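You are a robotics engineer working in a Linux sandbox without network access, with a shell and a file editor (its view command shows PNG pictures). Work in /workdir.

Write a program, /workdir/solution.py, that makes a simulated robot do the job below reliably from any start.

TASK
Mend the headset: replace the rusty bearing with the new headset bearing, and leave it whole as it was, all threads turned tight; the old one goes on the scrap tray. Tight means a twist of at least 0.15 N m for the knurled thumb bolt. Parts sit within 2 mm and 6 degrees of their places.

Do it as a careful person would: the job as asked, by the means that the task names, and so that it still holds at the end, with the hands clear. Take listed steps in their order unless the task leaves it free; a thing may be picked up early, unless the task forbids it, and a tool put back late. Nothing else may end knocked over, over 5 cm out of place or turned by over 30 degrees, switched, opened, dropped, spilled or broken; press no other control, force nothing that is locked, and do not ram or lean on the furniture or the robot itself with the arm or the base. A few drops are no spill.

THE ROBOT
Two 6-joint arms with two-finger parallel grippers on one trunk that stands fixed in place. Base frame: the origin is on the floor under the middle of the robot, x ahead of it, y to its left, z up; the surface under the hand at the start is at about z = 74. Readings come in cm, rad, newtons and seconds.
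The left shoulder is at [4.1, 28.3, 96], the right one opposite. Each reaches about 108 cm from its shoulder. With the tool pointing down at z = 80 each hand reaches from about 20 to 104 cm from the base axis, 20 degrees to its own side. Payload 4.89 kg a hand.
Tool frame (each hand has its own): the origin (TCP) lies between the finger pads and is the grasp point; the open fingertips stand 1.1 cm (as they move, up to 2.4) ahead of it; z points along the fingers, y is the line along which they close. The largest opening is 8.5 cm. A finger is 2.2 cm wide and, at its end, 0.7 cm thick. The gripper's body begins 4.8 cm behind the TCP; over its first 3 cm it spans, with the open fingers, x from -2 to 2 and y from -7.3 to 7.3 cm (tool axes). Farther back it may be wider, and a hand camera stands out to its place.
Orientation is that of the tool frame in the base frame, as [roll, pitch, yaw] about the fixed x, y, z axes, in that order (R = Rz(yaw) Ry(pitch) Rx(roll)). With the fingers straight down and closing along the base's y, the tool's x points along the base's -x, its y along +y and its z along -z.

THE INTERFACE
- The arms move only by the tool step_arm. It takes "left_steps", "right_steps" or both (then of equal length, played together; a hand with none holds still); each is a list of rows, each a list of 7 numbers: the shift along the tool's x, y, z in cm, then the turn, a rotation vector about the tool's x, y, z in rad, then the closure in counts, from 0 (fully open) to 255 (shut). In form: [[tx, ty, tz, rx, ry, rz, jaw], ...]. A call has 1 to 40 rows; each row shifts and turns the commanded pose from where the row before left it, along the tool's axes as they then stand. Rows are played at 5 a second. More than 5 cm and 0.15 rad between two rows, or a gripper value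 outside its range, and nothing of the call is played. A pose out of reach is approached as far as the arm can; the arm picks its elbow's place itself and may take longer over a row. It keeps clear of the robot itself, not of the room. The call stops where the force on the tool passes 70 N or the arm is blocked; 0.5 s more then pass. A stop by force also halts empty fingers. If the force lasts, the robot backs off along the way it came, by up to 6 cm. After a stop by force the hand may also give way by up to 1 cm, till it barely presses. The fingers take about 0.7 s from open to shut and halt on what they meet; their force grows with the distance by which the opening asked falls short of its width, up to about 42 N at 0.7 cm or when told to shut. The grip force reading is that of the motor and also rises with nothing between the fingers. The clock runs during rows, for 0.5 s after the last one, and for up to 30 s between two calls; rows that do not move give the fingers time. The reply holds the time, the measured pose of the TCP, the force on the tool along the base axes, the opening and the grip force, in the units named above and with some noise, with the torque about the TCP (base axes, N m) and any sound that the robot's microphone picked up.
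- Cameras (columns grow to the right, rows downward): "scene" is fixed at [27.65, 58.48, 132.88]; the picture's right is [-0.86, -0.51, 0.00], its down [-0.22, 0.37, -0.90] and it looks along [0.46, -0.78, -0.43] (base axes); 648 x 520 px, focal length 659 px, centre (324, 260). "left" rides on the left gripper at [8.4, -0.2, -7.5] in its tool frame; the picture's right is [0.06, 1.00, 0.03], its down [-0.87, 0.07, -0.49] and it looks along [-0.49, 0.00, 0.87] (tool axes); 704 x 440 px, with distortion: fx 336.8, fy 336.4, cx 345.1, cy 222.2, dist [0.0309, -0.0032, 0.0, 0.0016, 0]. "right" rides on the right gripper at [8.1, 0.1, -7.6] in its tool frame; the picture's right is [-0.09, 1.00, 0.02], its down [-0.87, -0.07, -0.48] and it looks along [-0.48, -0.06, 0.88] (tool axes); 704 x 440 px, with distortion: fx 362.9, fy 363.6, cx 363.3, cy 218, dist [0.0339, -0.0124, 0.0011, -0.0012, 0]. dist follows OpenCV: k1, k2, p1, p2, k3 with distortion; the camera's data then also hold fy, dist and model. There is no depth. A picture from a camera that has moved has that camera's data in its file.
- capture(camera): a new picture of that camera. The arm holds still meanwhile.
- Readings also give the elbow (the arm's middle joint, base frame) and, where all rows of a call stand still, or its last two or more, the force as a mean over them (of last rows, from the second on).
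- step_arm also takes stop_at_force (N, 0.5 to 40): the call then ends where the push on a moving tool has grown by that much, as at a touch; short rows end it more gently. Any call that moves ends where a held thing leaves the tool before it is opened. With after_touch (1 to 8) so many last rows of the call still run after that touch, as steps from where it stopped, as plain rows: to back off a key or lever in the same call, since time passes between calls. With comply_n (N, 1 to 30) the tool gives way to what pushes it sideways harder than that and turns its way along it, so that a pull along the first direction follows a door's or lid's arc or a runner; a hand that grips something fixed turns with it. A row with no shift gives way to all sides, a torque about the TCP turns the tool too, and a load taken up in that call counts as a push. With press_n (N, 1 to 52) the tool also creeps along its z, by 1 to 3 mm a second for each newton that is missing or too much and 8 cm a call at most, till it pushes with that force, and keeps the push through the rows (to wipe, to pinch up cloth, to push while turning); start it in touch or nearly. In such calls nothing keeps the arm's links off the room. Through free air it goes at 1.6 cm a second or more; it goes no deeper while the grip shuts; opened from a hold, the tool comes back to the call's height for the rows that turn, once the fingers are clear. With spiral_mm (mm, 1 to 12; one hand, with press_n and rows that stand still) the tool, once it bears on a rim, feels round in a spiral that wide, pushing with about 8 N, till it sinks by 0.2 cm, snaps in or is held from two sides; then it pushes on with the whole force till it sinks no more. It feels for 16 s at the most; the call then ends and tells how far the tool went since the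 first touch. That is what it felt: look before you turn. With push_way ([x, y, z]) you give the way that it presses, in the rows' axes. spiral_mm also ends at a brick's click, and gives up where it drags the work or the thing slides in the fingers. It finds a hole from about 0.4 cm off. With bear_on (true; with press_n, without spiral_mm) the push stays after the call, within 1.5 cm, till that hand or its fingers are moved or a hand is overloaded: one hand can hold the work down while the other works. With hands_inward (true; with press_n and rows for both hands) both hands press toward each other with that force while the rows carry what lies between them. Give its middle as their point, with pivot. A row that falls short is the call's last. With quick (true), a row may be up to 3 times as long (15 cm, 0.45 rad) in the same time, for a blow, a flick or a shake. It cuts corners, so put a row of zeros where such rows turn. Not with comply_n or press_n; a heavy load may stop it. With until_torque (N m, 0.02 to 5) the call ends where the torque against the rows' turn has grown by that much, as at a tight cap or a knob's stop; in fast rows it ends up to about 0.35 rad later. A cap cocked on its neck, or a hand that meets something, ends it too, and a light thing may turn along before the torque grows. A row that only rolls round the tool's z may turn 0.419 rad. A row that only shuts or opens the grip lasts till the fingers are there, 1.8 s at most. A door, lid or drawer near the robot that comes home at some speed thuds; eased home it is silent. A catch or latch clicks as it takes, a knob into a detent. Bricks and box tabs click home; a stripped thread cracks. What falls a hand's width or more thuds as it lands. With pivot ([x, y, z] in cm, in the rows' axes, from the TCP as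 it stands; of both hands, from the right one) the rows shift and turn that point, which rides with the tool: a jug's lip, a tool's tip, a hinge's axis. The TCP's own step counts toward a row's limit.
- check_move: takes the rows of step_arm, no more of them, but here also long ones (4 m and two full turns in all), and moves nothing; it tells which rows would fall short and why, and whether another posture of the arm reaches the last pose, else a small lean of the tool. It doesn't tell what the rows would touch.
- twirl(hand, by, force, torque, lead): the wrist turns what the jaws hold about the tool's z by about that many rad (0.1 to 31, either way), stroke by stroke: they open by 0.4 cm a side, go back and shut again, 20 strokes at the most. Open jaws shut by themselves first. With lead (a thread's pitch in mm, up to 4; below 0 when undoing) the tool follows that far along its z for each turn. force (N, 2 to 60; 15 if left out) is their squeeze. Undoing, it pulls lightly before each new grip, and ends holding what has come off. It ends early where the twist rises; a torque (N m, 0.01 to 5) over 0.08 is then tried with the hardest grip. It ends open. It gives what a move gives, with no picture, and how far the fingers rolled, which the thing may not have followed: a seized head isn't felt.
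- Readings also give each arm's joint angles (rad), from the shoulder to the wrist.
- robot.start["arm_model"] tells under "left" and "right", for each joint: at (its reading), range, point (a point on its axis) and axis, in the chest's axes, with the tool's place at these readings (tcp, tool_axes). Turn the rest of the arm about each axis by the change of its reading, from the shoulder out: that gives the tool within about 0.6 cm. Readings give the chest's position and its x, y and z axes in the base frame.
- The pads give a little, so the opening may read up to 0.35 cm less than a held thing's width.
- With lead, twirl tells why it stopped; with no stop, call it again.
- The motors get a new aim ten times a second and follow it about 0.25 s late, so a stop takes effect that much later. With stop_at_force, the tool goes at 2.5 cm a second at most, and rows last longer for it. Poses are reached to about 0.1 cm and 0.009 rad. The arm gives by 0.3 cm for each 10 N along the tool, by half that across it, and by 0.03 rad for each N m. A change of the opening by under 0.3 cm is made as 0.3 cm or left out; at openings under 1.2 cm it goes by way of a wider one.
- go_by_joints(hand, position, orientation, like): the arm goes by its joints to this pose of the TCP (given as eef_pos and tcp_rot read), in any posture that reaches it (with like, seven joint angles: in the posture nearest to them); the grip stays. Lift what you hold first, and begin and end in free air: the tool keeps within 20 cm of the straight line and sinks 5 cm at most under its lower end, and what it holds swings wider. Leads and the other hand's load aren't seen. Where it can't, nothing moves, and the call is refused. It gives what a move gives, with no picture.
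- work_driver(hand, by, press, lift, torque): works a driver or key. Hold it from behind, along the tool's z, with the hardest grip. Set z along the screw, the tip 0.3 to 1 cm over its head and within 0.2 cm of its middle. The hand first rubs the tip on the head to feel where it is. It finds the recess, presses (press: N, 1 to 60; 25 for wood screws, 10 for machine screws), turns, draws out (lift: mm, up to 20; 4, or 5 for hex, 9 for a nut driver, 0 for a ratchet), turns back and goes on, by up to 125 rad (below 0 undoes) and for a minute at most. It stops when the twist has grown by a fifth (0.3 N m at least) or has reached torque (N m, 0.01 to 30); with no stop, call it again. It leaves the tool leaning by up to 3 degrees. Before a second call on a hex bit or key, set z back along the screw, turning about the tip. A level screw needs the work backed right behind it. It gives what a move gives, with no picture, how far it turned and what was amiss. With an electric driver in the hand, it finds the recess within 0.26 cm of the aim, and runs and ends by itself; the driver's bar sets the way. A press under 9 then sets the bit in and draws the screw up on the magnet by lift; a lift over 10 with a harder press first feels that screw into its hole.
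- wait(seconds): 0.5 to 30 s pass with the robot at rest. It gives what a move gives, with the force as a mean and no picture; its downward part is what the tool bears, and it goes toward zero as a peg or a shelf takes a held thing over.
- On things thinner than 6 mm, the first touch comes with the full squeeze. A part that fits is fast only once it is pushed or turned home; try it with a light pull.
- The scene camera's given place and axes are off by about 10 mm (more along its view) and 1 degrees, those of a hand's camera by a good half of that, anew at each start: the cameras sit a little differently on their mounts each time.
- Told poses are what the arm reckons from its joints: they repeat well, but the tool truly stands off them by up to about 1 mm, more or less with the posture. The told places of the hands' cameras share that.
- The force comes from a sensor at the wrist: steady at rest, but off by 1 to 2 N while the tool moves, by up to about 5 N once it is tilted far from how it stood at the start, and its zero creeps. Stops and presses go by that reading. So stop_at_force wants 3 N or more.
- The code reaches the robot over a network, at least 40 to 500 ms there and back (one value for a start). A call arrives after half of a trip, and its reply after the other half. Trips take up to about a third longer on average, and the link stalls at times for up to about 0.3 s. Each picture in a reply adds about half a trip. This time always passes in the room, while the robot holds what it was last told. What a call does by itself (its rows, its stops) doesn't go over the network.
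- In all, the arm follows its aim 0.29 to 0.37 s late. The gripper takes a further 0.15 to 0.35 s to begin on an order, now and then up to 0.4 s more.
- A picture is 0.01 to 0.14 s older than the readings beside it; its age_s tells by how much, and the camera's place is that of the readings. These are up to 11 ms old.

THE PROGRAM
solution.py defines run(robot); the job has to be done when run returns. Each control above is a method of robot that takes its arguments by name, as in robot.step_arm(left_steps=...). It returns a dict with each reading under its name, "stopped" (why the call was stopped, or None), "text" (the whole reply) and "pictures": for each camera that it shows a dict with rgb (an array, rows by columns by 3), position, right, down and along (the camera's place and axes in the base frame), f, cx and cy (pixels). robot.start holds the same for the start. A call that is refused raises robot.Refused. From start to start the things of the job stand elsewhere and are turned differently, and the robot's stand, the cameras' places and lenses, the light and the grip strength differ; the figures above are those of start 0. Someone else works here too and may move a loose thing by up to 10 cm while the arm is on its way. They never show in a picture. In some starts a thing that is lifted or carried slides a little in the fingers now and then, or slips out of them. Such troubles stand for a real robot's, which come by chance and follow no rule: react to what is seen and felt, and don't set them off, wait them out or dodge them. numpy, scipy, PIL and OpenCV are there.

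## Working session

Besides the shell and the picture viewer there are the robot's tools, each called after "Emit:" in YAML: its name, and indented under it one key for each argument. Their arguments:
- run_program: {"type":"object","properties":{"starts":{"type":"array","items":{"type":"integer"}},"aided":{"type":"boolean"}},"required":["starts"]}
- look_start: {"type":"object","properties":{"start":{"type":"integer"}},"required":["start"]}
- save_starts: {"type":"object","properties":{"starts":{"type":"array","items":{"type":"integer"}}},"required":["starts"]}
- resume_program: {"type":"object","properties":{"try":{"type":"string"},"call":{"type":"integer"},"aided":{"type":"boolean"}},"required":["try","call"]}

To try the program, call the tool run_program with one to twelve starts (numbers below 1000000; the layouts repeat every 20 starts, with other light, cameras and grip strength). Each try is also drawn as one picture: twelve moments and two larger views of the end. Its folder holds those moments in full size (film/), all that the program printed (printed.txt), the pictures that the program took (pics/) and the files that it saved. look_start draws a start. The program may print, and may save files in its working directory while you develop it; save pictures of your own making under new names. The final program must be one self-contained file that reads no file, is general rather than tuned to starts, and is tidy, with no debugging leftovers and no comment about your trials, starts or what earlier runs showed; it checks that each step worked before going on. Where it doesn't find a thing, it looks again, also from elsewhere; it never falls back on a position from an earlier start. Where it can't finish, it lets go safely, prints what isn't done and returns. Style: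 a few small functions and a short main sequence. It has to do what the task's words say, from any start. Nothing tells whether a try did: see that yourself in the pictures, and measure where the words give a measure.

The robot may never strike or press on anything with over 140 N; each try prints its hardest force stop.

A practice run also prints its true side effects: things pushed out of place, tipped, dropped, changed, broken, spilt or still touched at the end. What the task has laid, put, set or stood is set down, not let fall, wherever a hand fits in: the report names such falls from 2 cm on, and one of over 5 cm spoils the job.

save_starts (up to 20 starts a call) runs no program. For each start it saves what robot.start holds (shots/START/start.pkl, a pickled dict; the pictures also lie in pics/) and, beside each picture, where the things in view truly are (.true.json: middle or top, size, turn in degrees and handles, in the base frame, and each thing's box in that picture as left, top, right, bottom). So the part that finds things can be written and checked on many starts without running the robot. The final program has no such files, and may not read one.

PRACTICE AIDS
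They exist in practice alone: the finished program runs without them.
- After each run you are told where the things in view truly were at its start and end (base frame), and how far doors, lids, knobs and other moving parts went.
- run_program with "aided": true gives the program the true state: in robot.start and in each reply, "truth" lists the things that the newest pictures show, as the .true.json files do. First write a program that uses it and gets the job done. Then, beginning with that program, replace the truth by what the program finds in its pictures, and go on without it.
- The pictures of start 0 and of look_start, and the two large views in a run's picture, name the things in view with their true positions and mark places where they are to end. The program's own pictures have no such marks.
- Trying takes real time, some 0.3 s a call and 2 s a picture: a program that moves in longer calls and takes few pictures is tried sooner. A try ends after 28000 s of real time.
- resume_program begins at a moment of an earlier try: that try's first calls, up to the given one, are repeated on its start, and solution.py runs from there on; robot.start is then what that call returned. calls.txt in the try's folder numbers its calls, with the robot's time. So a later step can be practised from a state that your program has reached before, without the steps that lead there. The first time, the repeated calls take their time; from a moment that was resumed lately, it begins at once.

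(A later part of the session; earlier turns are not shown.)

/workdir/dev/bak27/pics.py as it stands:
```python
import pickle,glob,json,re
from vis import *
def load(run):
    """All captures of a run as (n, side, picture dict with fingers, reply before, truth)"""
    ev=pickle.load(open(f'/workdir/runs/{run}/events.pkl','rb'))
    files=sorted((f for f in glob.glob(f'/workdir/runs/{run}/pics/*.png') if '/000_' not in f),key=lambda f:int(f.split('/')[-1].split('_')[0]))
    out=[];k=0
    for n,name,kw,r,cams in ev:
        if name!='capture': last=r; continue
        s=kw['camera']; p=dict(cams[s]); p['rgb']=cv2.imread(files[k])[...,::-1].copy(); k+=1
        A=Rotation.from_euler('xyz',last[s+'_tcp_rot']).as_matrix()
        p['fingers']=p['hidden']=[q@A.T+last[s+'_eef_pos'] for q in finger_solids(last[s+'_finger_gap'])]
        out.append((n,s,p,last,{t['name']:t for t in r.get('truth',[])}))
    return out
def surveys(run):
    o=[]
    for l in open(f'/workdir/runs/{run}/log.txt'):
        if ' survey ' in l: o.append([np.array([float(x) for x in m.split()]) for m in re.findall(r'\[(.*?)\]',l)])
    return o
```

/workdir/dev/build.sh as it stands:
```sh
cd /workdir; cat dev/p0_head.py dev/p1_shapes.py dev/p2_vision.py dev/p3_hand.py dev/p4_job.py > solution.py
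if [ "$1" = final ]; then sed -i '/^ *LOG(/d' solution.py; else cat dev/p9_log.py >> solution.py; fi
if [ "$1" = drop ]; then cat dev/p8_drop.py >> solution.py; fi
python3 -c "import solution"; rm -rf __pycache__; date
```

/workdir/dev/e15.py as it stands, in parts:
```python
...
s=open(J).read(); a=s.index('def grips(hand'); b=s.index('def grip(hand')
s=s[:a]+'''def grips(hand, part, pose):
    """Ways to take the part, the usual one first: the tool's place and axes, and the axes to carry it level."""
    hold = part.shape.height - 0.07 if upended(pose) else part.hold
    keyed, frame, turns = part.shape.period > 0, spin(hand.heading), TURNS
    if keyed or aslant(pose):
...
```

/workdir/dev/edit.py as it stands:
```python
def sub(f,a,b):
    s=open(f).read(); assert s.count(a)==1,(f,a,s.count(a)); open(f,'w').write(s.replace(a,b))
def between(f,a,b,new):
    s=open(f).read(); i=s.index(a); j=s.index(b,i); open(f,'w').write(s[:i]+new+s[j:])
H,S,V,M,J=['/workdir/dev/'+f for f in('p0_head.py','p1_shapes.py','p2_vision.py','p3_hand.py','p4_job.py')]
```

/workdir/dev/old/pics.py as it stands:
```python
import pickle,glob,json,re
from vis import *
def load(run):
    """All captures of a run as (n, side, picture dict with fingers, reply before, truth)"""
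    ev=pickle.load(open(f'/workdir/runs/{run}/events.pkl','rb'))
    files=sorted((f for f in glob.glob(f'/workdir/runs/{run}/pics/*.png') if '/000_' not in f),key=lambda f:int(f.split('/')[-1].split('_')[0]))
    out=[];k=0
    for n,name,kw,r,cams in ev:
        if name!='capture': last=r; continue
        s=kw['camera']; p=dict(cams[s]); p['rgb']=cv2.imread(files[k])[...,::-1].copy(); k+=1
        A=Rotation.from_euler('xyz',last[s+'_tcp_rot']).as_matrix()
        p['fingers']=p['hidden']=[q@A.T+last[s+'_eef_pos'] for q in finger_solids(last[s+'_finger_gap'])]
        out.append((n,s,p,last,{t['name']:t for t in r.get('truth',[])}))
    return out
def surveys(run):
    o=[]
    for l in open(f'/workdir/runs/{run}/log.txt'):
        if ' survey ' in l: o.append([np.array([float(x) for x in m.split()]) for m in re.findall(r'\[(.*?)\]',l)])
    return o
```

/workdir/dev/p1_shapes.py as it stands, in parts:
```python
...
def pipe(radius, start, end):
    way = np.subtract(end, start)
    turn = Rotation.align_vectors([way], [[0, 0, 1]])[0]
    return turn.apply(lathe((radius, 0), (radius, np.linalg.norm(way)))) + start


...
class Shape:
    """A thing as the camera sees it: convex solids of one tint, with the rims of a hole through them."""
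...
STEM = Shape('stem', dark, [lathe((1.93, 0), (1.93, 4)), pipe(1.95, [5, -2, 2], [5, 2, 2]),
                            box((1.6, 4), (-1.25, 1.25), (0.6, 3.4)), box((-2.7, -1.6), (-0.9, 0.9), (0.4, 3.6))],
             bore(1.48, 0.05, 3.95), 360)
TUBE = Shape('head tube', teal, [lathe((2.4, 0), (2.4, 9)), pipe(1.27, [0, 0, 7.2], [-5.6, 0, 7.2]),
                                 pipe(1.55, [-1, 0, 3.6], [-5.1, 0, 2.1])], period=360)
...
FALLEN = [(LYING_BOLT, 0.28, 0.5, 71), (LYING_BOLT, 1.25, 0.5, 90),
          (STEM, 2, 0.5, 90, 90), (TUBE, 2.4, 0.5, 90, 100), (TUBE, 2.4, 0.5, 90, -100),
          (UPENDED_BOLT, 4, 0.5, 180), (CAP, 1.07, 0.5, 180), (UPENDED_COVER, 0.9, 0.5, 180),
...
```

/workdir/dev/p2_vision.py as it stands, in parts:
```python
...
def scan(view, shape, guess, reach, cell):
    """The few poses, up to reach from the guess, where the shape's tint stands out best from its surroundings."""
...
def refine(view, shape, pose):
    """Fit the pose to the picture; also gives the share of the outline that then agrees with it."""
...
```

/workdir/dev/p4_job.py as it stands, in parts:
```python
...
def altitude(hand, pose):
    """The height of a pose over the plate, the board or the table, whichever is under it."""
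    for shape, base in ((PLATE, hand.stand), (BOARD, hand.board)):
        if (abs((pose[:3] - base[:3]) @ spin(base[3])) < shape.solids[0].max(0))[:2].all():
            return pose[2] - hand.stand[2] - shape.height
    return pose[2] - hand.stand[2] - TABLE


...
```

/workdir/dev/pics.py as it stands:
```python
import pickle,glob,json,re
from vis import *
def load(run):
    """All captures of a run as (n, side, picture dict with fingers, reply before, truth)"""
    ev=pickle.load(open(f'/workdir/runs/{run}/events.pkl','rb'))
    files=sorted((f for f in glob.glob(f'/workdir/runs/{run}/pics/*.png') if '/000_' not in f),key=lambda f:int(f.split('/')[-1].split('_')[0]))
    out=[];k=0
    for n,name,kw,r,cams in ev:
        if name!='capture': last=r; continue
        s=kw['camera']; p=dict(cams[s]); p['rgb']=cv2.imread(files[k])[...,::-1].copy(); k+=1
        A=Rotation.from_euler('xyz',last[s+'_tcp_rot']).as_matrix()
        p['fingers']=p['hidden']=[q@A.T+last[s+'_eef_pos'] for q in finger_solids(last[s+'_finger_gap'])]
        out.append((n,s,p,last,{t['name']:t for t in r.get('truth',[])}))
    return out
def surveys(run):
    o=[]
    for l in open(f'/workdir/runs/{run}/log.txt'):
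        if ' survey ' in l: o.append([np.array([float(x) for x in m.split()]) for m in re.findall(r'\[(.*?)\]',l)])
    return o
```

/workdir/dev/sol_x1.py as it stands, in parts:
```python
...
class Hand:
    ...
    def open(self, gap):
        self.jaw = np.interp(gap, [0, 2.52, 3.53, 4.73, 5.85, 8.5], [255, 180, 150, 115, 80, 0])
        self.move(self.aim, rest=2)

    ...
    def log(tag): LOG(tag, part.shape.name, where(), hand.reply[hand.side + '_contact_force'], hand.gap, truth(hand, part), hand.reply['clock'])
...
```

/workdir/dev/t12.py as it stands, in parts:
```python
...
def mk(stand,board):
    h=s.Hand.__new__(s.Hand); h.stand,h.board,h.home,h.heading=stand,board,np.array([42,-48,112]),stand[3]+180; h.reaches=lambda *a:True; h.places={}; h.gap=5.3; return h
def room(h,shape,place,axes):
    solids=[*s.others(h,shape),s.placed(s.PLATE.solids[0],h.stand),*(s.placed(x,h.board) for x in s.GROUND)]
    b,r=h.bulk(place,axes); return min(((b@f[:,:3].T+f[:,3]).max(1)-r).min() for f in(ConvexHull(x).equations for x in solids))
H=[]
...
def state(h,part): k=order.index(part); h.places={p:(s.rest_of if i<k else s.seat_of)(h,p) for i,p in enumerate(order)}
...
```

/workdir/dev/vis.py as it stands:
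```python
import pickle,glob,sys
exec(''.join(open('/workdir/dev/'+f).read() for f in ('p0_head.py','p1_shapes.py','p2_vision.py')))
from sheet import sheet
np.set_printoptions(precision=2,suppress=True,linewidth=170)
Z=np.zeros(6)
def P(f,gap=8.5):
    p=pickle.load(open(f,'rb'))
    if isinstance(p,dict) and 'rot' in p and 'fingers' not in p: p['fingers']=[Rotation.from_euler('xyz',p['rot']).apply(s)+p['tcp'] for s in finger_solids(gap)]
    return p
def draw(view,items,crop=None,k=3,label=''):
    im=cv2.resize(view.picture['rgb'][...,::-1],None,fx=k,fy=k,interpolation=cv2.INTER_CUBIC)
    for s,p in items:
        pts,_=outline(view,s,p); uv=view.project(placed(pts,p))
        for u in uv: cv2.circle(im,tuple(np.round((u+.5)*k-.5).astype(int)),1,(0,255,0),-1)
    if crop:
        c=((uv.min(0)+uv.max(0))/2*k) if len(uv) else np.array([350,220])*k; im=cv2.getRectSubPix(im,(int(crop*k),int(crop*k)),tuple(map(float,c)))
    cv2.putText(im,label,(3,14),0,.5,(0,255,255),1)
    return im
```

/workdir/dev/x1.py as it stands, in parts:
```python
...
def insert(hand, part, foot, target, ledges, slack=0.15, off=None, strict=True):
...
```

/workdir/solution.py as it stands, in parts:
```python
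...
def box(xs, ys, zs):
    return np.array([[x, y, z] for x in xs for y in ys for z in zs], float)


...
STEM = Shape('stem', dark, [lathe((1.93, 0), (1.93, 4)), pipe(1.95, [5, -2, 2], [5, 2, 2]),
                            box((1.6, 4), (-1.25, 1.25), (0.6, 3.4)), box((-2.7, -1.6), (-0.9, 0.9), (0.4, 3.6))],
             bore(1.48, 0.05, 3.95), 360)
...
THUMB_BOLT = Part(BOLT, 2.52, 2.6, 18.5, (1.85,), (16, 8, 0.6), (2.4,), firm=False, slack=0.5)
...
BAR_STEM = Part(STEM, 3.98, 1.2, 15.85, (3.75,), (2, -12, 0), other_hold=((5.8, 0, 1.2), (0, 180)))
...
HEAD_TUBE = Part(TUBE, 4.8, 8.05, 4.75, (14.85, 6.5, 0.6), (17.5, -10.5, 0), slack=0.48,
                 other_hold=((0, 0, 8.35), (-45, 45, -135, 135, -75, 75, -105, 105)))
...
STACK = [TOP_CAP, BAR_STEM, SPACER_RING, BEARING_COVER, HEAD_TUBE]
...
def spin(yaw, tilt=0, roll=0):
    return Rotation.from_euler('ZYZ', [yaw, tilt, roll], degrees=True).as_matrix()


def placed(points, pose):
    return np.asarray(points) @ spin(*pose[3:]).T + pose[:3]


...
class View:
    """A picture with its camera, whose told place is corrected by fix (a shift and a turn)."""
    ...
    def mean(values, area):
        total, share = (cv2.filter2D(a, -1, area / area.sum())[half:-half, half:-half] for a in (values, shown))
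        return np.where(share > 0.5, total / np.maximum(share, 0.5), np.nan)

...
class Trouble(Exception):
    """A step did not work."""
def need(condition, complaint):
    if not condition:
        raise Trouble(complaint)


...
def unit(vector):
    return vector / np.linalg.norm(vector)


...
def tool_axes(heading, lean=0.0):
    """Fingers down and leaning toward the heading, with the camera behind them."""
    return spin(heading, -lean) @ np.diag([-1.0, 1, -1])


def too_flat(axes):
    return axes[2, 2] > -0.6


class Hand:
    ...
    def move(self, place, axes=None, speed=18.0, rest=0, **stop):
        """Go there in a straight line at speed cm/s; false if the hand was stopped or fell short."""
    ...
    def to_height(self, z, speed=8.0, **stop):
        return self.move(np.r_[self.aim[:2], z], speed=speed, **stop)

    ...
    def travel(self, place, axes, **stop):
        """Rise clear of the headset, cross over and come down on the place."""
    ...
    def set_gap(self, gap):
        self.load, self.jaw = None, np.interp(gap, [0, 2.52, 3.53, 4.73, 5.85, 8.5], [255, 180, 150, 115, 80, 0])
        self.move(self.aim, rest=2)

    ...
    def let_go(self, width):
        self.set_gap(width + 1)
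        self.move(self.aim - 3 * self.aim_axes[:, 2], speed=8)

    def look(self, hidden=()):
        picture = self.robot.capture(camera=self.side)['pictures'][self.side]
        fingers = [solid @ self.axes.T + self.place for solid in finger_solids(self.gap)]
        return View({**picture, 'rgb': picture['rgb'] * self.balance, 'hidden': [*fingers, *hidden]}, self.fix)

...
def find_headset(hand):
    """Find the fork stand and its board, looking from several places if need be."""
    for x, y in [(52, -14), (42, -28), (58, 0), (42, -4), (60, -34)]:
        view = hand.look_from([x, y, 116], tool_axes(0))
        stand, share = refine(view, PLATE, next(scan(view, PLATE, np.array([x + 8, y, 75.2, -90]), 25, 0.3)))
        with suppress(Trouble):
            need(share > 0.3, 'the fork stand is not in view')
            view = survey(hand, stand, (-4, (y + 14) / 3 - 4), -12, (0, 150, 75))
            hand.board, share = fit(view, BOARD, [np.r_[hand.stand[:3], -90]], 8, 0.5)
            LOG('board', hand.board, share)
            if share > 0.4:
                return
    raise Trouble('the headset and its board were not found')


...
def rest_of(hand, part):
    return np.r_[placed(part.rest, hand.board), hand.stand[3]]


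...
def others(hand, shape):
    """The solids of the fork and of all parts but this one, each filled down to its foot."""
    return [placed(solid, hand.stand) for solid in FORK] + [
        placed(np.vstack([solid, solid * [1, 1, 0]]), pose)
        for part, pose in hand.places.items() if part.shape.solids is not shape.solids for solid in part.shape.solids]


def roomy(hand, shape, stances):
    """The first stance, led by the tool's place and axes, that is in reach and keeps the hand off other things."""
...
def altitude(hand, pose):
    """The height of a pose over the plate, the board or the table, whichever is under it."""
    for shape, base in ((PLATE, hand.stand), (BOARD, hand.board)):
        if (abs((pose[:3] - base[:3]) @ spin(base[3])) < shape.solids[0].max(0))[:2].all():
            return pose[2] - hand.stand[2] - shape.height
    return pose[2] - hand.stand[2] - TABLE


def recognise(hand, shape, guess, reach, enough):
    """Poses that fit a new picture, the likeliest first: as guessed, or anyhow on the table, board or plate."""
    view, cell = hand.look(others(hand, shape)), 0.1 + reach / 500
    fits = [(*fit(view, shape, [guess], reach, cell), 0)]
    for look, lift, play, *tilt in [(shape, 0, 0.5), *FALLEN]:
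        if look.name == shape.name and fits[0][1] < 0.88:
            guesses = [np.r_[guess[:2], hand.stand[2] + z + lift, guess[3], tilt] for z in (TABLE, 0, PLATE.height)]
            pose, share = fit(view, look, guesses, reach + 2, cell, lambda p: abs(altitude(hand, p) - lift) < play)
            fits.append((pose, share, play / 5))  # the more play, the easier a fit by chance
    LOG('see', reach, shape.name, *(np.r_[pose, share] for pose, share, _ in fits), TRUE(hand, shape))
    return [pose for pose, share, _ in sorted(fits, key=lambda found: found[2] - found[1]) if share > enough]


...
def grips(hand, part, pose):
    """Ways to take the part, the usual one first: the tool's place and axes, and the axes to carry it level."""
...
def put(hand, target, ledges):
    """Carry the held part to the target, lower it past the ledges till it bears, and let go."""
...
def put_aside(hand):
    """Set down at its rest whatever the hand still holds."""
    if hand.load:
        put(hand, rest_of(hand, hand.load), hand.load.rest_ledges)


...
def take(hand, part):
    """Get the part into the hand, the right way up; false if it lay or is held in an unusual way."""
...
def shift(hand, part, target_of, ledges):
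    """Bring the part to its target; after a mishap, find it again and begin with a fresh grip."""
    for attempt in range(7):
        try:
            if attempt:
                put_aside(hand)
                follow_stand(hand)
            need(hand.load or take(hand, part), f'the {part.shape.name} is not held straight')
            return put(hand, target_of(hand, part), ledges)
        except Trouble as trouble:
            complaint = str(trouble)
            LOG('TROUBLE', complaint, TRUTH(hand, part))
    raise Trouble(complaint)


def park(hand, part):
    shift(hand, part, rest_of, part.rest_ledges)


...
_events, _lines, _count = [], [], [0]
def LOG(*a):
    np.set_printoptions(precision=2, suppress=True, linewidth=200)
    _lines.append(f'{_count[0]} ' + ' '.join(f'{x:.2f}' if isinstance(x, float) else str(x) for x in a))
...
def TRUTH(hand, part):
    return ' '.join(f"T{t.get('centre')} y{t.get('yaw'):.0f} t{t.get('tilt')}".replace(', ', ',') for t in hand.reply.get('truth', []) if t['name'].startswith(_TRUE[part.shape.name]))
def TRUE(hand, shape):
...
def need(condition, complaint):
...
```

```bash
cd /workdir/dev; cat > t15.py <<'E'
from t12 import *
from collections import Counter
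rng=np.random.default_rng(0)
print('stand in board',np.round([((h.stand[:3]-h.board[:3])@s.spin(h.board[3]))[:2] for h in H][:12],1).tolist())
for part,extra,lift in((s.BAR_STEM,[],0),(s.BAR_STEM,[90,90],2),(s.HEAD_TUBE,[],0),(s.HEAD_TUBE,[90,100],2.4)):
    c=Counter()
    while sum(c.values())<120:
        h=H[rng.integers(len(H))]; h.gap=part.width+1.4; state(h,part); rest=s.rest_of(h,part); q=h.stand[:2]+(rest[:2]-h.stand[:2])*rng.uniform(.2,1.1)+rng.normal(size=2)*3.5
        pose=np.r_[q,h.stand[2],rng.uniform(-180,180),extra]; pose[2]+=lift-s.altitude(h,pose)
        P=s.placed(np.vstack(part.shape.solids),pose)+[0,0,.15]; P=np.vstack([P,(P+P.mean(0))/2])
        obs=[s.placed(x,h.stand) for x in(*s.FORK,s.box((-7,7),(-7,7),(0,1.28)))]+[s.placed(g,h.board) for g in s.GROUND]+s.others(h,part.shape)
        if any(((P@f[:,:3].T+f[:,3]).max(1)<0).any() for f in(ConvexHull(o).equations for o in obs)) or abs(s.altitude(h,np.r_[P.mean(0)[:2],pose[2]])-lift)>.3: continue
        try:
            ways=list(s.grips(h,part,pose)); p,ax,la,k=s.roomy(h,part.shape,[(*w,i) for i,w in enumerate(ways)])
            c[('usual' if k<36 else 'other')+(' flat' if s.too_flat(la) else '')]+=1
        except s.Trouble: c['none']+=1
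    print(part.shape.name,extra,dict(c))
o=[]
for h in H:
    state(h,s.BAR_STEM); h.gap=3.9
    for sg in(1,-1):
        ax=s.tool_axes(h.board[3]+180,52)@s.spin(90); foot=np.array([5*sg,0,2.27+.6]); o.append(room(h,s.STEM,s.placed(s.TIPPING_SPOT,h.board)-ax@foot,ax))
print(np.round(sorted(o)[:5],2))
E
python3 t15.py; python3 t12.py | tail -1
cat > t16.py <<'E'
import sys; sys.path.insert(0,'/workdir'); sys.dont_write_bytecode=True
import solution as s, numpy as np, time, cv2
from pics import load,surveys,draw
from t12 import mk,state
(fix,stand),_=surveys('025_start200')
h=mk(stand,np.array([45.5,-22,stand[2],-88])); state(h,s.BAR_STEM); h.fix=fix; s._events.append((0,0,0,{}))
ims=[]
for n,side,p,last,_ in load('027_start200'):
    if n in(32,34,36,40,45,48):
        h.look=lambda hid: s.View({**p,'hidden':p['hidden']+list(hid)},fix)
        t=time.time(); far=n not in(40,45)
        r=s.recognise(h,s.STEM,np.r_[[33.6,-26.5] if far else [48,-31.3],stand[2:]],24 if far else 2.5,.5); print(n,s._lines[-1],round(time.time()-t,1))
        if r: ims.append(draw(s.View(p,fix),[(s.STEM,r[0])],crop=260,k=2))
cv2.imwrite('../tmp/a.png',np.hstack(ims[-3:]))
E
python3 t16.py
```

```text
stand in board [[-1.1, 1.1], [-1.8, 1.7], [1.4, 3.5], [2.4, 1.4], [-1.5, 1.6], [-1.0, 0.9], [1.0, 1.2], [-1.8, 4.7], [1.2, 1.9], [-1.1, 2.3], [1.2, 3.2], [-2.2, 2.5]]
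stem [] {'usual': 112, 'none': 3, 'other': 5}
stem [90, 90] {'usual': 113, 'other': 7}
head tube [] {'usual': 119, 'other': 1}
head tube [90, 100] {'other': 82, 'other flat': 30, 'none': 8}
[0.52 0.52 0.52 0.52 0.52]
[(39, -71, 0.6), (19, 28, -0.0), (19, 39, 0.4), (-161, -71, 0.7)]
32 0 see 24 stem [ 43.94 -29.43  74.31 -15.97   0.45] [ 43.94 -29.43  74.31 -15.97   0.45] [  43.62  -28.05   76.31 -104.02   90.     90.      0.61]  22.2
34 0 see 24 stem [  42.59  -19.88   74.31 -285.66    0.38] [  42.82  -20.28   75.59 -285.7     0.36] [ 23.91 -10.84  75.11  54.9   90.    90.     0.48]  20.5
36 0 see 24 stem [  48.06  -31.28   74.31 -193.78    0.68] [  48.06  -31.28   74.31 -193.78    0.68] [  43.55  -28.14   76.31 -103.5    90.     90.      0.87]  20.5
40 0 see 2.50 stem [  47.99  -31.28   74.31 -193.73    0.51] [  47.99  -31.28   74.31 -193.73    0.51] [  47.    -26.97   77.59 -206.61   90.     90.      0.28]  11.9
45 0 see 2.50 stem [  47.99  -31.27   74.31 -193.95    0.46] [  47.99  -31.27   74.31 -193.95    0.46] [  46.94  -27.65   77.59 -206.87   90.     90.      0.24]  11.9
48 0 see 24 stem [  48.04  -31.25   74.31 -193.75    0.83] [  48.04  -31.25   74.31 -193.75    0.83] [  43.69  -28.13   76.31 -103.72   90.     90.      0.9 ]  20.0
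```

```bash
cd /workdir/dev; python3 - <<'E'
from edit import *
sub(J,"reach + 2, cell, lambda p: abs(altitude(hand, p) - lift) < play)","reach + 3.4, cell, lambda p: abs(altitude(hand, p) - lift) < play)")
E
bash build.sh
cat > t17.py <<'E'
import sys,glob,re; sys.path.insert(0,'/workdir'); sys.dont_write_bytecode=True
import solution as s, numpy as np, time
from pics import load,surveys
from t12 import mk,state
from multiprocessing import Pool
def one(d):
    run=d.split('/')[-1]; L=open(d+'/log.txt').read().split('\n'); v=lambda l:[np.array([float(x) for x in m.split()]) for m in re.findall(r'(?<!T)\[(.*?)\]',l)]
    (fix,stand),_=surveys(run)[-2:]; h=mk(stand,v([l for l in L if ' board ' in l][-1])[0]); s._events.append((0,0,0,{})); ps={n:p for n,_,p,_,_ in load(run)}; out=run
    bal=[v(l)[0] for l in L if ' balance ' in l]; bal=bal[-2] if bal else 1
    for l in L:
        for part in(s.BAR_STEM,s.HEAD_TUBE):
            if ' see 2.50 '+part.shape.name in l:
                state(h,part); p=ps[int(l.split()[0])]; h.look=lambda hid: s.View({**p,'rgb':p['rgb']*bal,'hidden':p['hidden']+list(hid)},fix); t=time.time()
                s.recognise(h,part.shape,v(l)[0][:4],2.5,.62); out+=f' | {part.shape.name} '+' '.join(f'{x[-1]:.2f}' for x in v(s._lines[-1]))+f' ({time.time()-t:.0f}s)'
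    return out
for l in Pool(2).imap(one,sorted(glob.glob('/workdir/runs/02[35]*'))): print(l,flush=True)
E
OMP_NUM_THREADS=1 timeout 570 python3 t17.py
```

```text
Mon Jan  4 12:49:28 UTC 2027
023_start181 | head tube 0.82 0.82 0.21 0.30 (26s) | stem 0.84 0.84 0.24 (13s)
023_start183 | head tube 0.79 0.79 0.11 0.19 (26s) | stem 0.85 0.85 0.28 (13s)
023_start185 | head tube 0.86 0.86 0.22 0.22 (24s) | stem 0.81 0.81 0.22 (13s)
023_start186 | head tube 0.89 (3s) | stem 0.83 0.83 0.38 (13s)
023_start187 | head tube 0.91 (3s) | stem 0.84 0.84 0.20 (13s)
023_start188 | head tube 0.92 (3s) | stem 0.84 0.84 0.33 (13s)
023_start189 | head tube 0.84 0.84 0.25 0.23 (25s) | stem 0.76 0.76 0.25 (13s)
023_start190 | head tube 0.74 0.74 0.29 0.36 (25s) | stem 0.78 0.78 0.73 (13s) | stem 0.73 0.73 0.28 (13s)
023_start191 | head tube 0.68 0.68 0.20 0.18 (25s) | stem 0.79 0.79 0.19 (13s)
023_start193 | head tube 0.83 0.83 0.19 0.16 (25s) | stem 0.72 0.72 0.38 (13s)
023_start198 | head tube 0.85 0.85 0.17 0.15 (25s) | stem 0.84 0.84 0.31 (13s)
023_start199 | head tube 0.89 (3s) | stem 0.85 0.85 0.51 (13s)
025_start200 | head tube 0.79 0.79 0.27 0.25 (25s) | stem 0.82 0.82 0.36 (13s)
025_start210 | head tube 0.75 0.75 0.11 0.00 (25s) | stem 0.84 0.84 0.36 (13s)
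025_start211 | head tube 0.82 0.82 0.19 0.16 (25s) | stem 0.84 0.84 0.39 (13s)
025_start212 | head tube 0.81 0.81 0.19 0.26 (25s) | stem 0.83 0.83 0.72 (13s)
025_start213
025_start214 | head tube 0.84 0.84 0.28 0.21 (25s) | stem 0.84 0.84 0.36 (14s)
```

```bash
cd /workdir/dev; python3 - <<'E'
from edit import *
sub(S,"TUBE = Shape('head tube'","""LYING_STEM = Shape('stem', dark, STEM.solids, np.split(pipe(1.6, [5, -2, 2], [5, 2, 2]), 2), 360)
TUBE = Shape('head tube'""")
sub(S,"(STEM, 2, 0.5, 90, 90)","(LYING_STEM, 2, 0.8, 90, 90)")
sub('t16.py',"in(32,34,36,40,45,48)","in(32,36,40,45,48,52)"); sub('t16.py',"n not in(40,45)","n not in(40,45,52)")
sub('t17.py',"in(s.BAR_STEM,s.HEAD_TUBE)","in(s.BAR_STEM,)"); sub('t17.py',"02[35]*","02[235]*")
E
bash build.sh; OMP_NUM_THREADS=1 python3 t16.py;  OMP_NUM_THREADS=1 timeout 400 python3 t17.py
```

```text
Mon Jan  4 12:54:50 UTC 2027
32 0 see 24 stem [ 43.94 -29.43  74.31 -15.97   0.45] [ 43.94 -29.43  74.31 -15.97   0.45] [  43.74  -27.44   76.31 -107.14   90.     90.      0.38]  24.2
36 0 see 24 stem [  48.06  -31.28   74.31 -193.78    0.68] [  48.06  -31.28   74.31 -193.78    0.68] [  43.57  -28.12   76.31 -103.73   90.     90.      0.8 ]  23.4
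40 0 see 2.50 stem [  47.99  -31.28   74.31 -193.73    0.51] [  47.99  -31.28   74.31 -193.73    0.51] [ 47.73 -37.06  76.31 -78.39  90.    90.     0.08]  12.8
45 0 see 2.50 stem [  47.99  -31.27   74.31 -193.95    0.46] [  47.99  -31.27   74.31 -193.95    0.46] [ 47.45 -37.59  76.31 -72.5   90.    90.     0.13]  12.9
48 0 see 24 stem [  48.04  -31.25   74.31 -193.75    0.83] [  48.04  -31.25   74.31 -193.75    0.83] [  43.68  -28.13   76.31 -103.64   90.     90.      0.9 ]  22.5
52 0 see 2.50 stem [  47.99  -31.26   74.31 -193.87    0.51] [  47.99  -31.26   74.31 -193.87    0.51] [ 47.36 -36.95  76.31 -78.56  90.    90.     0.12]  12.6
022_start160 | stem 0.80 0.80 0.32 (13s)
022_start161 | stem 0.84 0.84 0.69 (13s)
022_start162 | stem 0.85 0.85 0.41 (13s)
022_start164 | stem 0.77 0.77 0.00 (13s)
022_start165 | stem 0.83 0.83 0.58 (13s)
022_start172 | stem 0.85 0.85 0.33 (13s)
022_start174 | stem 0.84 0.84 0.26 (13s)
022_start175 | stem 0.17 0.60 0.15 (13s) | stem 0.83 0.83 0.33 (13s)
022_start176 | stem 0.71 0.71 0.20 (13s)
022_start177 | stem 0.83 0.83 0.25 (13s)
022_start178 | stem 0.83 0.83 0.32 (13s)
022_start179 | stem 0.86 0.86 0.64 (13s) | stem 0.85 0.85 0.67 (13s)
023_start181 | stem 0.84 0.84 0.65 (13s)
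023_start183 | stem 0.85 0.85 0.23 (13s)
023_start185 | stem 0.81 0.81 0.65 (13s)
023_start186 | stem 0.83 0.83 0.31 (13s)
023_start187 | stem 0.84 0.84 0.31 (13s)
023_start188 | stem 0.84 0.84 0.28 (13s)
023_start189 | stem 0.76 0.76 0.33 (13s)
023_start190 | stem 0.78 0.78 0.29 (13s) | stem 0.73 0.73 0.54 (13s)
023_start191 | stem 0.79 0.79 0.50 (13s)
023_start193 | stem 0.72 0.72 0.38 (13s)
023_start198 | stem 0.84 0.84 0.32 (13s)
023_start199 | stem 0.85 0.85 0.29 (13s)
025_start200 | stem 0.82 0.82 0.50 (13s)
025_start210 | stem 0.84 0.84 0.33 (13s)
025_start211 | stem 0.84 0.84 0.32 (13s)
025_start212 | stem 0.83 0.83 0.43 (13s)
025_start213
025_start214 | stem 0.84 0.84 0.30 (13s)
```

View /workdir/tmp/a.png

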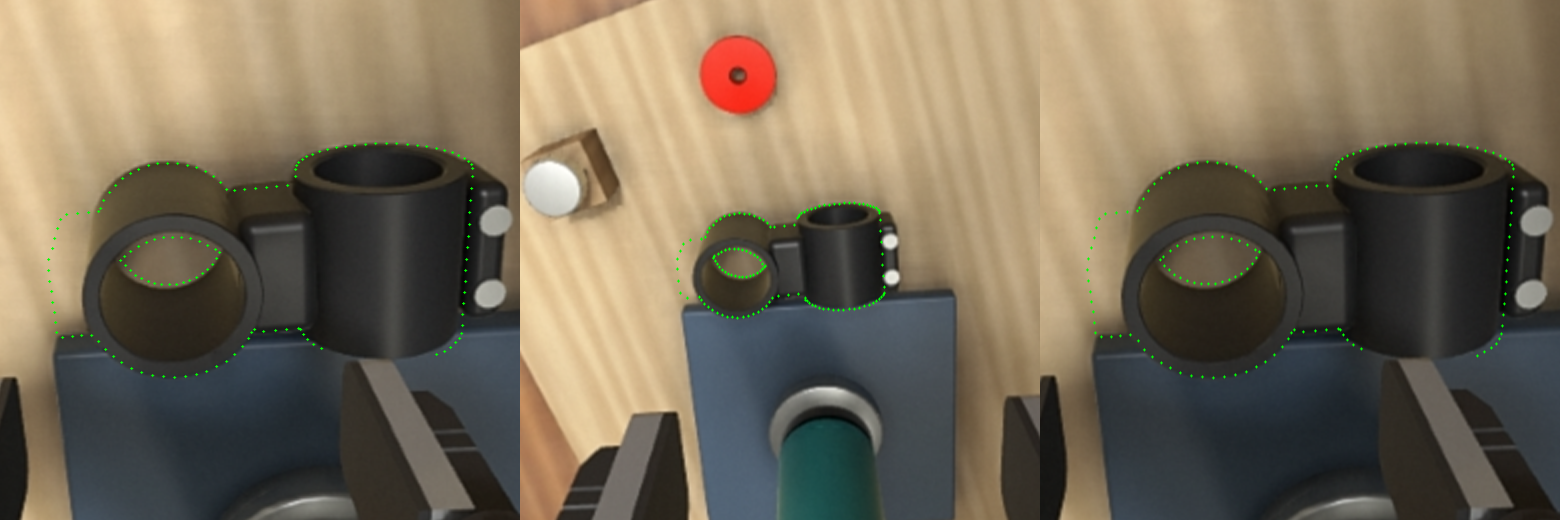

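```bash
cd /workdir/dev; python3 - <<'E'
from edit import *
sub(J,"< shape.solids[0].max(0))[:2].all():","< shape.solids[0].max(0) - 0.3)[:2].all():")
E
bash build.sh; OMP_NUM_THREADS=1 python3 t16.py
```

```text
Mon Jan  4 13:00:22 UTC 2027
32 0 see 24 stem [ 43.94 -29.43  74.31 -15.97   0.45] [ 43.94 -29.43  74.31 -15.97   0.45] [  43.74  -27.44   76.31 -107.14   90.     90.      0.38]  24.8
36 0 see 24 stem [  48.06  -31.28   74.31 -193.78    0.68] [  48.06  -31.28   74.31 -193.78    0.68] [  43.57  -28.12   76.31 -103.73   90.     90.      0.8 ]  24.1
40 0 see 2.50 stem [  47.99  -31.28   74.31 -193.73    0.51] [  47.99  -31.28   74.31 -193.73    0.51] [ 47.73 -37.06  76.31 -78.39  90.    90.     0.08]  13.0
45 0 see 2.50 stem [  47.99  -31.27   74.31 -193.95    0.46] [  47.99  -31.27   74.31 -193.95    0.46] [ 47.45 -37.59  76.31 -72.5   90.    90.     0.13]  12.9
48 0 see 24 stem [  48.04  -31.25   74.31 -193.75    0.83] [  48.04  -31.25   74.31 -193.75    0.83] [  43.68  -28.13   76.31 -103.64   90.     90.      0.9 ]  23.5
52 0 see 2.50 stem [  47.99  -31.26   74.31 -193.87    0.51] [  47.99  -31.26   74.31 -193.87    0.51] [ 47.36 -36.95  76.31 -78.56  90.    90.     0.12]  12.8
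```

```bash
cd /workdir/dev; cat > t18.py <<'E'
exec(open('t16.py').read().split('ims=[]')[0])
ims=[]
for n,side,p,last,_ in load('027_start200'):
    if n in(32,40,45):
        v=s.View({**p,'hidden':p['hidden']+s.others(h,s.STEM)},fix)
        for sh in (s.STEM,s.LYING_STEM):
            for q in s.scan(v,sh,np.r_[48,-31.3,76.31,-105,90,90],6.1,.105): print(n,q,*s.refine(v,sh,q))
        r=s.refine(v,s.LYING_STEM,np.r_[43.6,-28.12,76.31,-103.7,90,90]); print(' right',*r); ims.append(draw(v,[(s.LYING_STEM,r[0])],crop=260,k=2))
cv2.imwrite('../tmp/a.png',np.hstack(ims))
E
python3 t18.py
```

```text
32 [  43.7   -27.31   76.31 -105.     90.     90.  ] [  43.62  -28.05   76.31 -104.02   90.     90.  ] 0.6124031007751938
32 [ 52.09 -36.76  76.31  -9.    90.    90.  ] [ 52.31 -36.92  76.31  -1.81  90.    90.  ] 0.19387755102040816
32 [  43.7   -27.31   76.31 -105.     90.     90.  ] [  43.72  -27.44   76.31 -107.24   90.     90.  ] 0.3902439024390244
32 [  54.09  -35.29   76.31 -129.     90.     90.  ] [  53.71  -35.03   76.31 -130.87   90.     90.  ] 0.1111111111111111
 right [  43.63  -28.04   76.31 -104.12   90.     90.  ] 0.6441717791411042
40 [  46.63  -26.58   76.31 -201.     90.     90.  ] [  47.19  -26.99   76.31 -212.19   90.     90.  ] 0.2823529411764706
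40 [ 51.88 -36.34  76.31  -9.    90.    90.  ] [ 52.51 -35.99  76.31 -12.55  90.    90.  ] 0.16037735849056603
40 [ 47.79 -37.08  76.31 -81.    90.    90.  ] [ 47.43 -36.9   76.31 -79.51  90.    90.  ] 0.11688311688311688
40 [ 51.88 -36.34  76.31  -9.    90.    90.  ] [ 52.51 -35.99  76.31 -12.55  90.    90.  ] 0.13821138211382114
 right [  43.67  -28.17   76.31 -103.72   90.     90.  ] 0.7549668874172185
45 [  46.63  -26.58   76.31 -201.     90.     90.  ] [  47.19  -26.98   76.31 -211.42   90.     90.  ] 0.26744186046511625
45 [ 43.59 -28.15  76.31 -93.    90.    90.  ] [ 43.53 -28.06  76.31 -88.57  90.    90.  ] 0.31896551724137934
45 [ 47.79 -37.08  76.31 -81.    90.    90.  ] [ 47.45 -37.58  76.31 -72.69  90.    90.  ] 0.13333333333333333
45 [  44.12  -28.36   76.31 -105.     90.     90.  ] [  43.69  -28.15   76.31 -103.84   90.     90.  ] 0.7248322147651006
 right [  43.69  -28.15   76.31 -103.84   90.     90.  ] 0.7248322147651006
```

View /workdir/tmp/a.png

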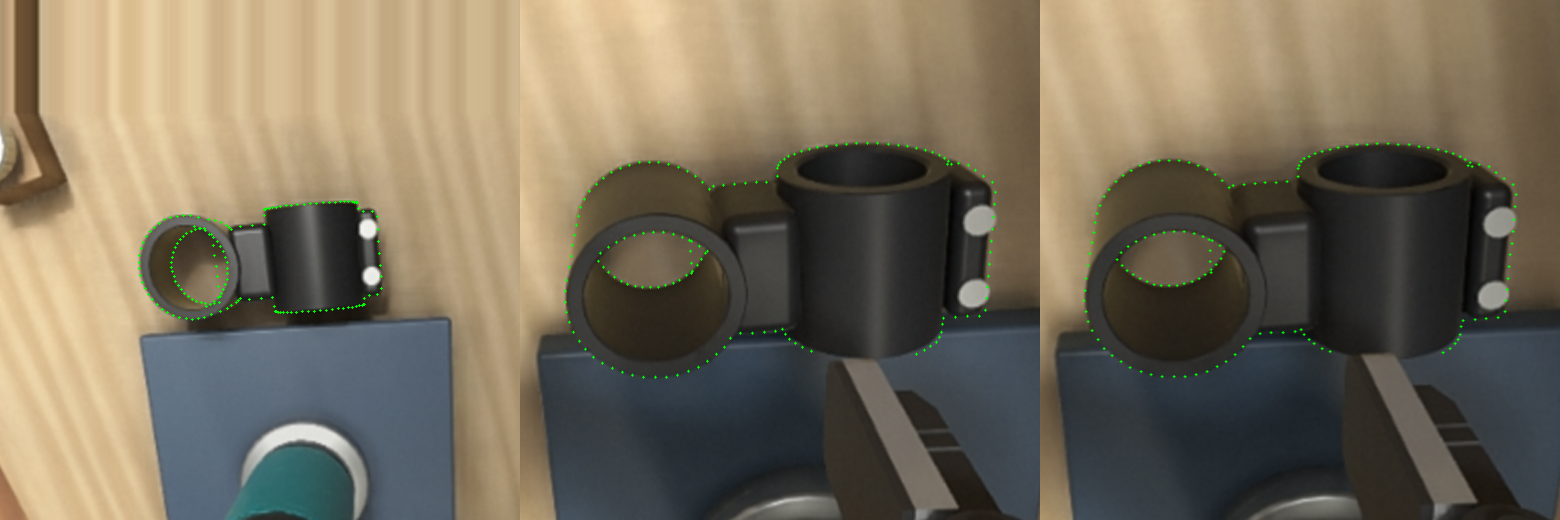

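```bash
cd /workdir/dev; python3 - <<'E'
from edit import *
sub(J,"reach + 3.4,","reach + 3.5,")
sub(S,"box((1.6, 4), (-1.25, 1.25), (0.6, 3.4))","box((1.6, 3.4), (-1.25, 1.25), (0.6, 3.4))")
E
cat > p7_lay.py <<'E'


def _outcome(hand, part, what):
    try:
        park(hand, part); ok = 'OK'
    except Trouble as t:
        ok = f'FAILED {t}'
        with suppress(Trouble): put_aside(hand)
    hand.travel(hand.stand[:3] + [0, -6, 30], tool_axes(hand.heading)); hand.look()
    LOG('OUTCOME', what, part.shape.name, ok, rest_of(hand, part), TRUE(hand, part.shape))
    return ok == 'OK'
def _lay(hand, part):
    rng, usual = _rng[0], part.hold
    part.hold = max(usual, 2.6); take(hand, part); part.hold = usual
    hand.load_axes = tool_axes(rng.uniform(-40, 150), 52) @ spin(rng.choice([90, -90]))
    spot = [rng.uniform(-8, 14), rng.uniform(-11, -9.5), 1.5] if part is BAR_STEM else [rng.uniform(13, 17), rng.uniform(-10, -6), 1.9]
    with suppress(Trouble): put(hand, np.r_[placed(spot, hand.board), 0], ())
    hand.let_go(part.width); hand.travel(hand.stand[:3] + [0, -6, 30], tool_axes(hand.heading)); hand.look()
    hand.places[part] = np.r_[placed(spot, hand.board)[:2], hand.stand[2:]]
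    LOG('LAID', part.shape.name, TRUE(hand, part.shape))
    return _outcome(hand, part, 'laid')
def _drop(hand, part):
    rng = _rng[0]; take(hand, part); u = rng.uniform(5, 30)
    hand.to_height(hand.aim[2] + min(u, 21))
    if u > 21: hand.move(hand.aim + (u - 21) * unit(np.r_[hand.stand[:2] - hand.aim[:2], 0]))
    hand.set_gap(8); hand.places[part] = np.r_[hand.place[:2], hand.stand[2:]]
    hand.travel(hand.stand[:3] + [0, -6, 30], tool_axes(hand.heading)); hand.look()
    LOG('DROP', part.shape.name, u, TRUE(hand, part.shape))
    return _outcome(hand, part, 'dropped')
def strip_fork(hand):
    _rng.append(np.random.default_rng(int(abs(hand.stand[:3]).sum() * 1e4)))
    for part in (THUMB_BOLT, *STACK):
        park(hand, part)
        if part in (BAR_STEM, HEAD_TUBE):
            with suppress(Trouble):
                all(test(hand, part) for test in (_lay, _drop, _drop))
_rng = []
change_bearing = build_up = tighten_bolt = check_alignment = lambda hand: None
_shift_range = range
def shift(hand, part, target_of, ledges):
    for attempt in range(4):
        try:
            if attempt:
                put_aside(hand)
            need(hand.load or take(hand, part), f'the {part.shape.name} is not held straight')
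            return put(hand, target_of(hand, part), ledges)
        except Trouble as trouble:
            complaint = str(trouble)
            LOG('TROUBLE', complaint, TRUTH(hand, part))
            if 'not found' in complaint: break
    raise Trouble(complaint)
E
bash build.sh; cat p7_lay.py >> ../solution.py; cd ..; python3 -B -c "import solution"
```

```text
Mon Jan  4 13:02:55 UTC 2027
```

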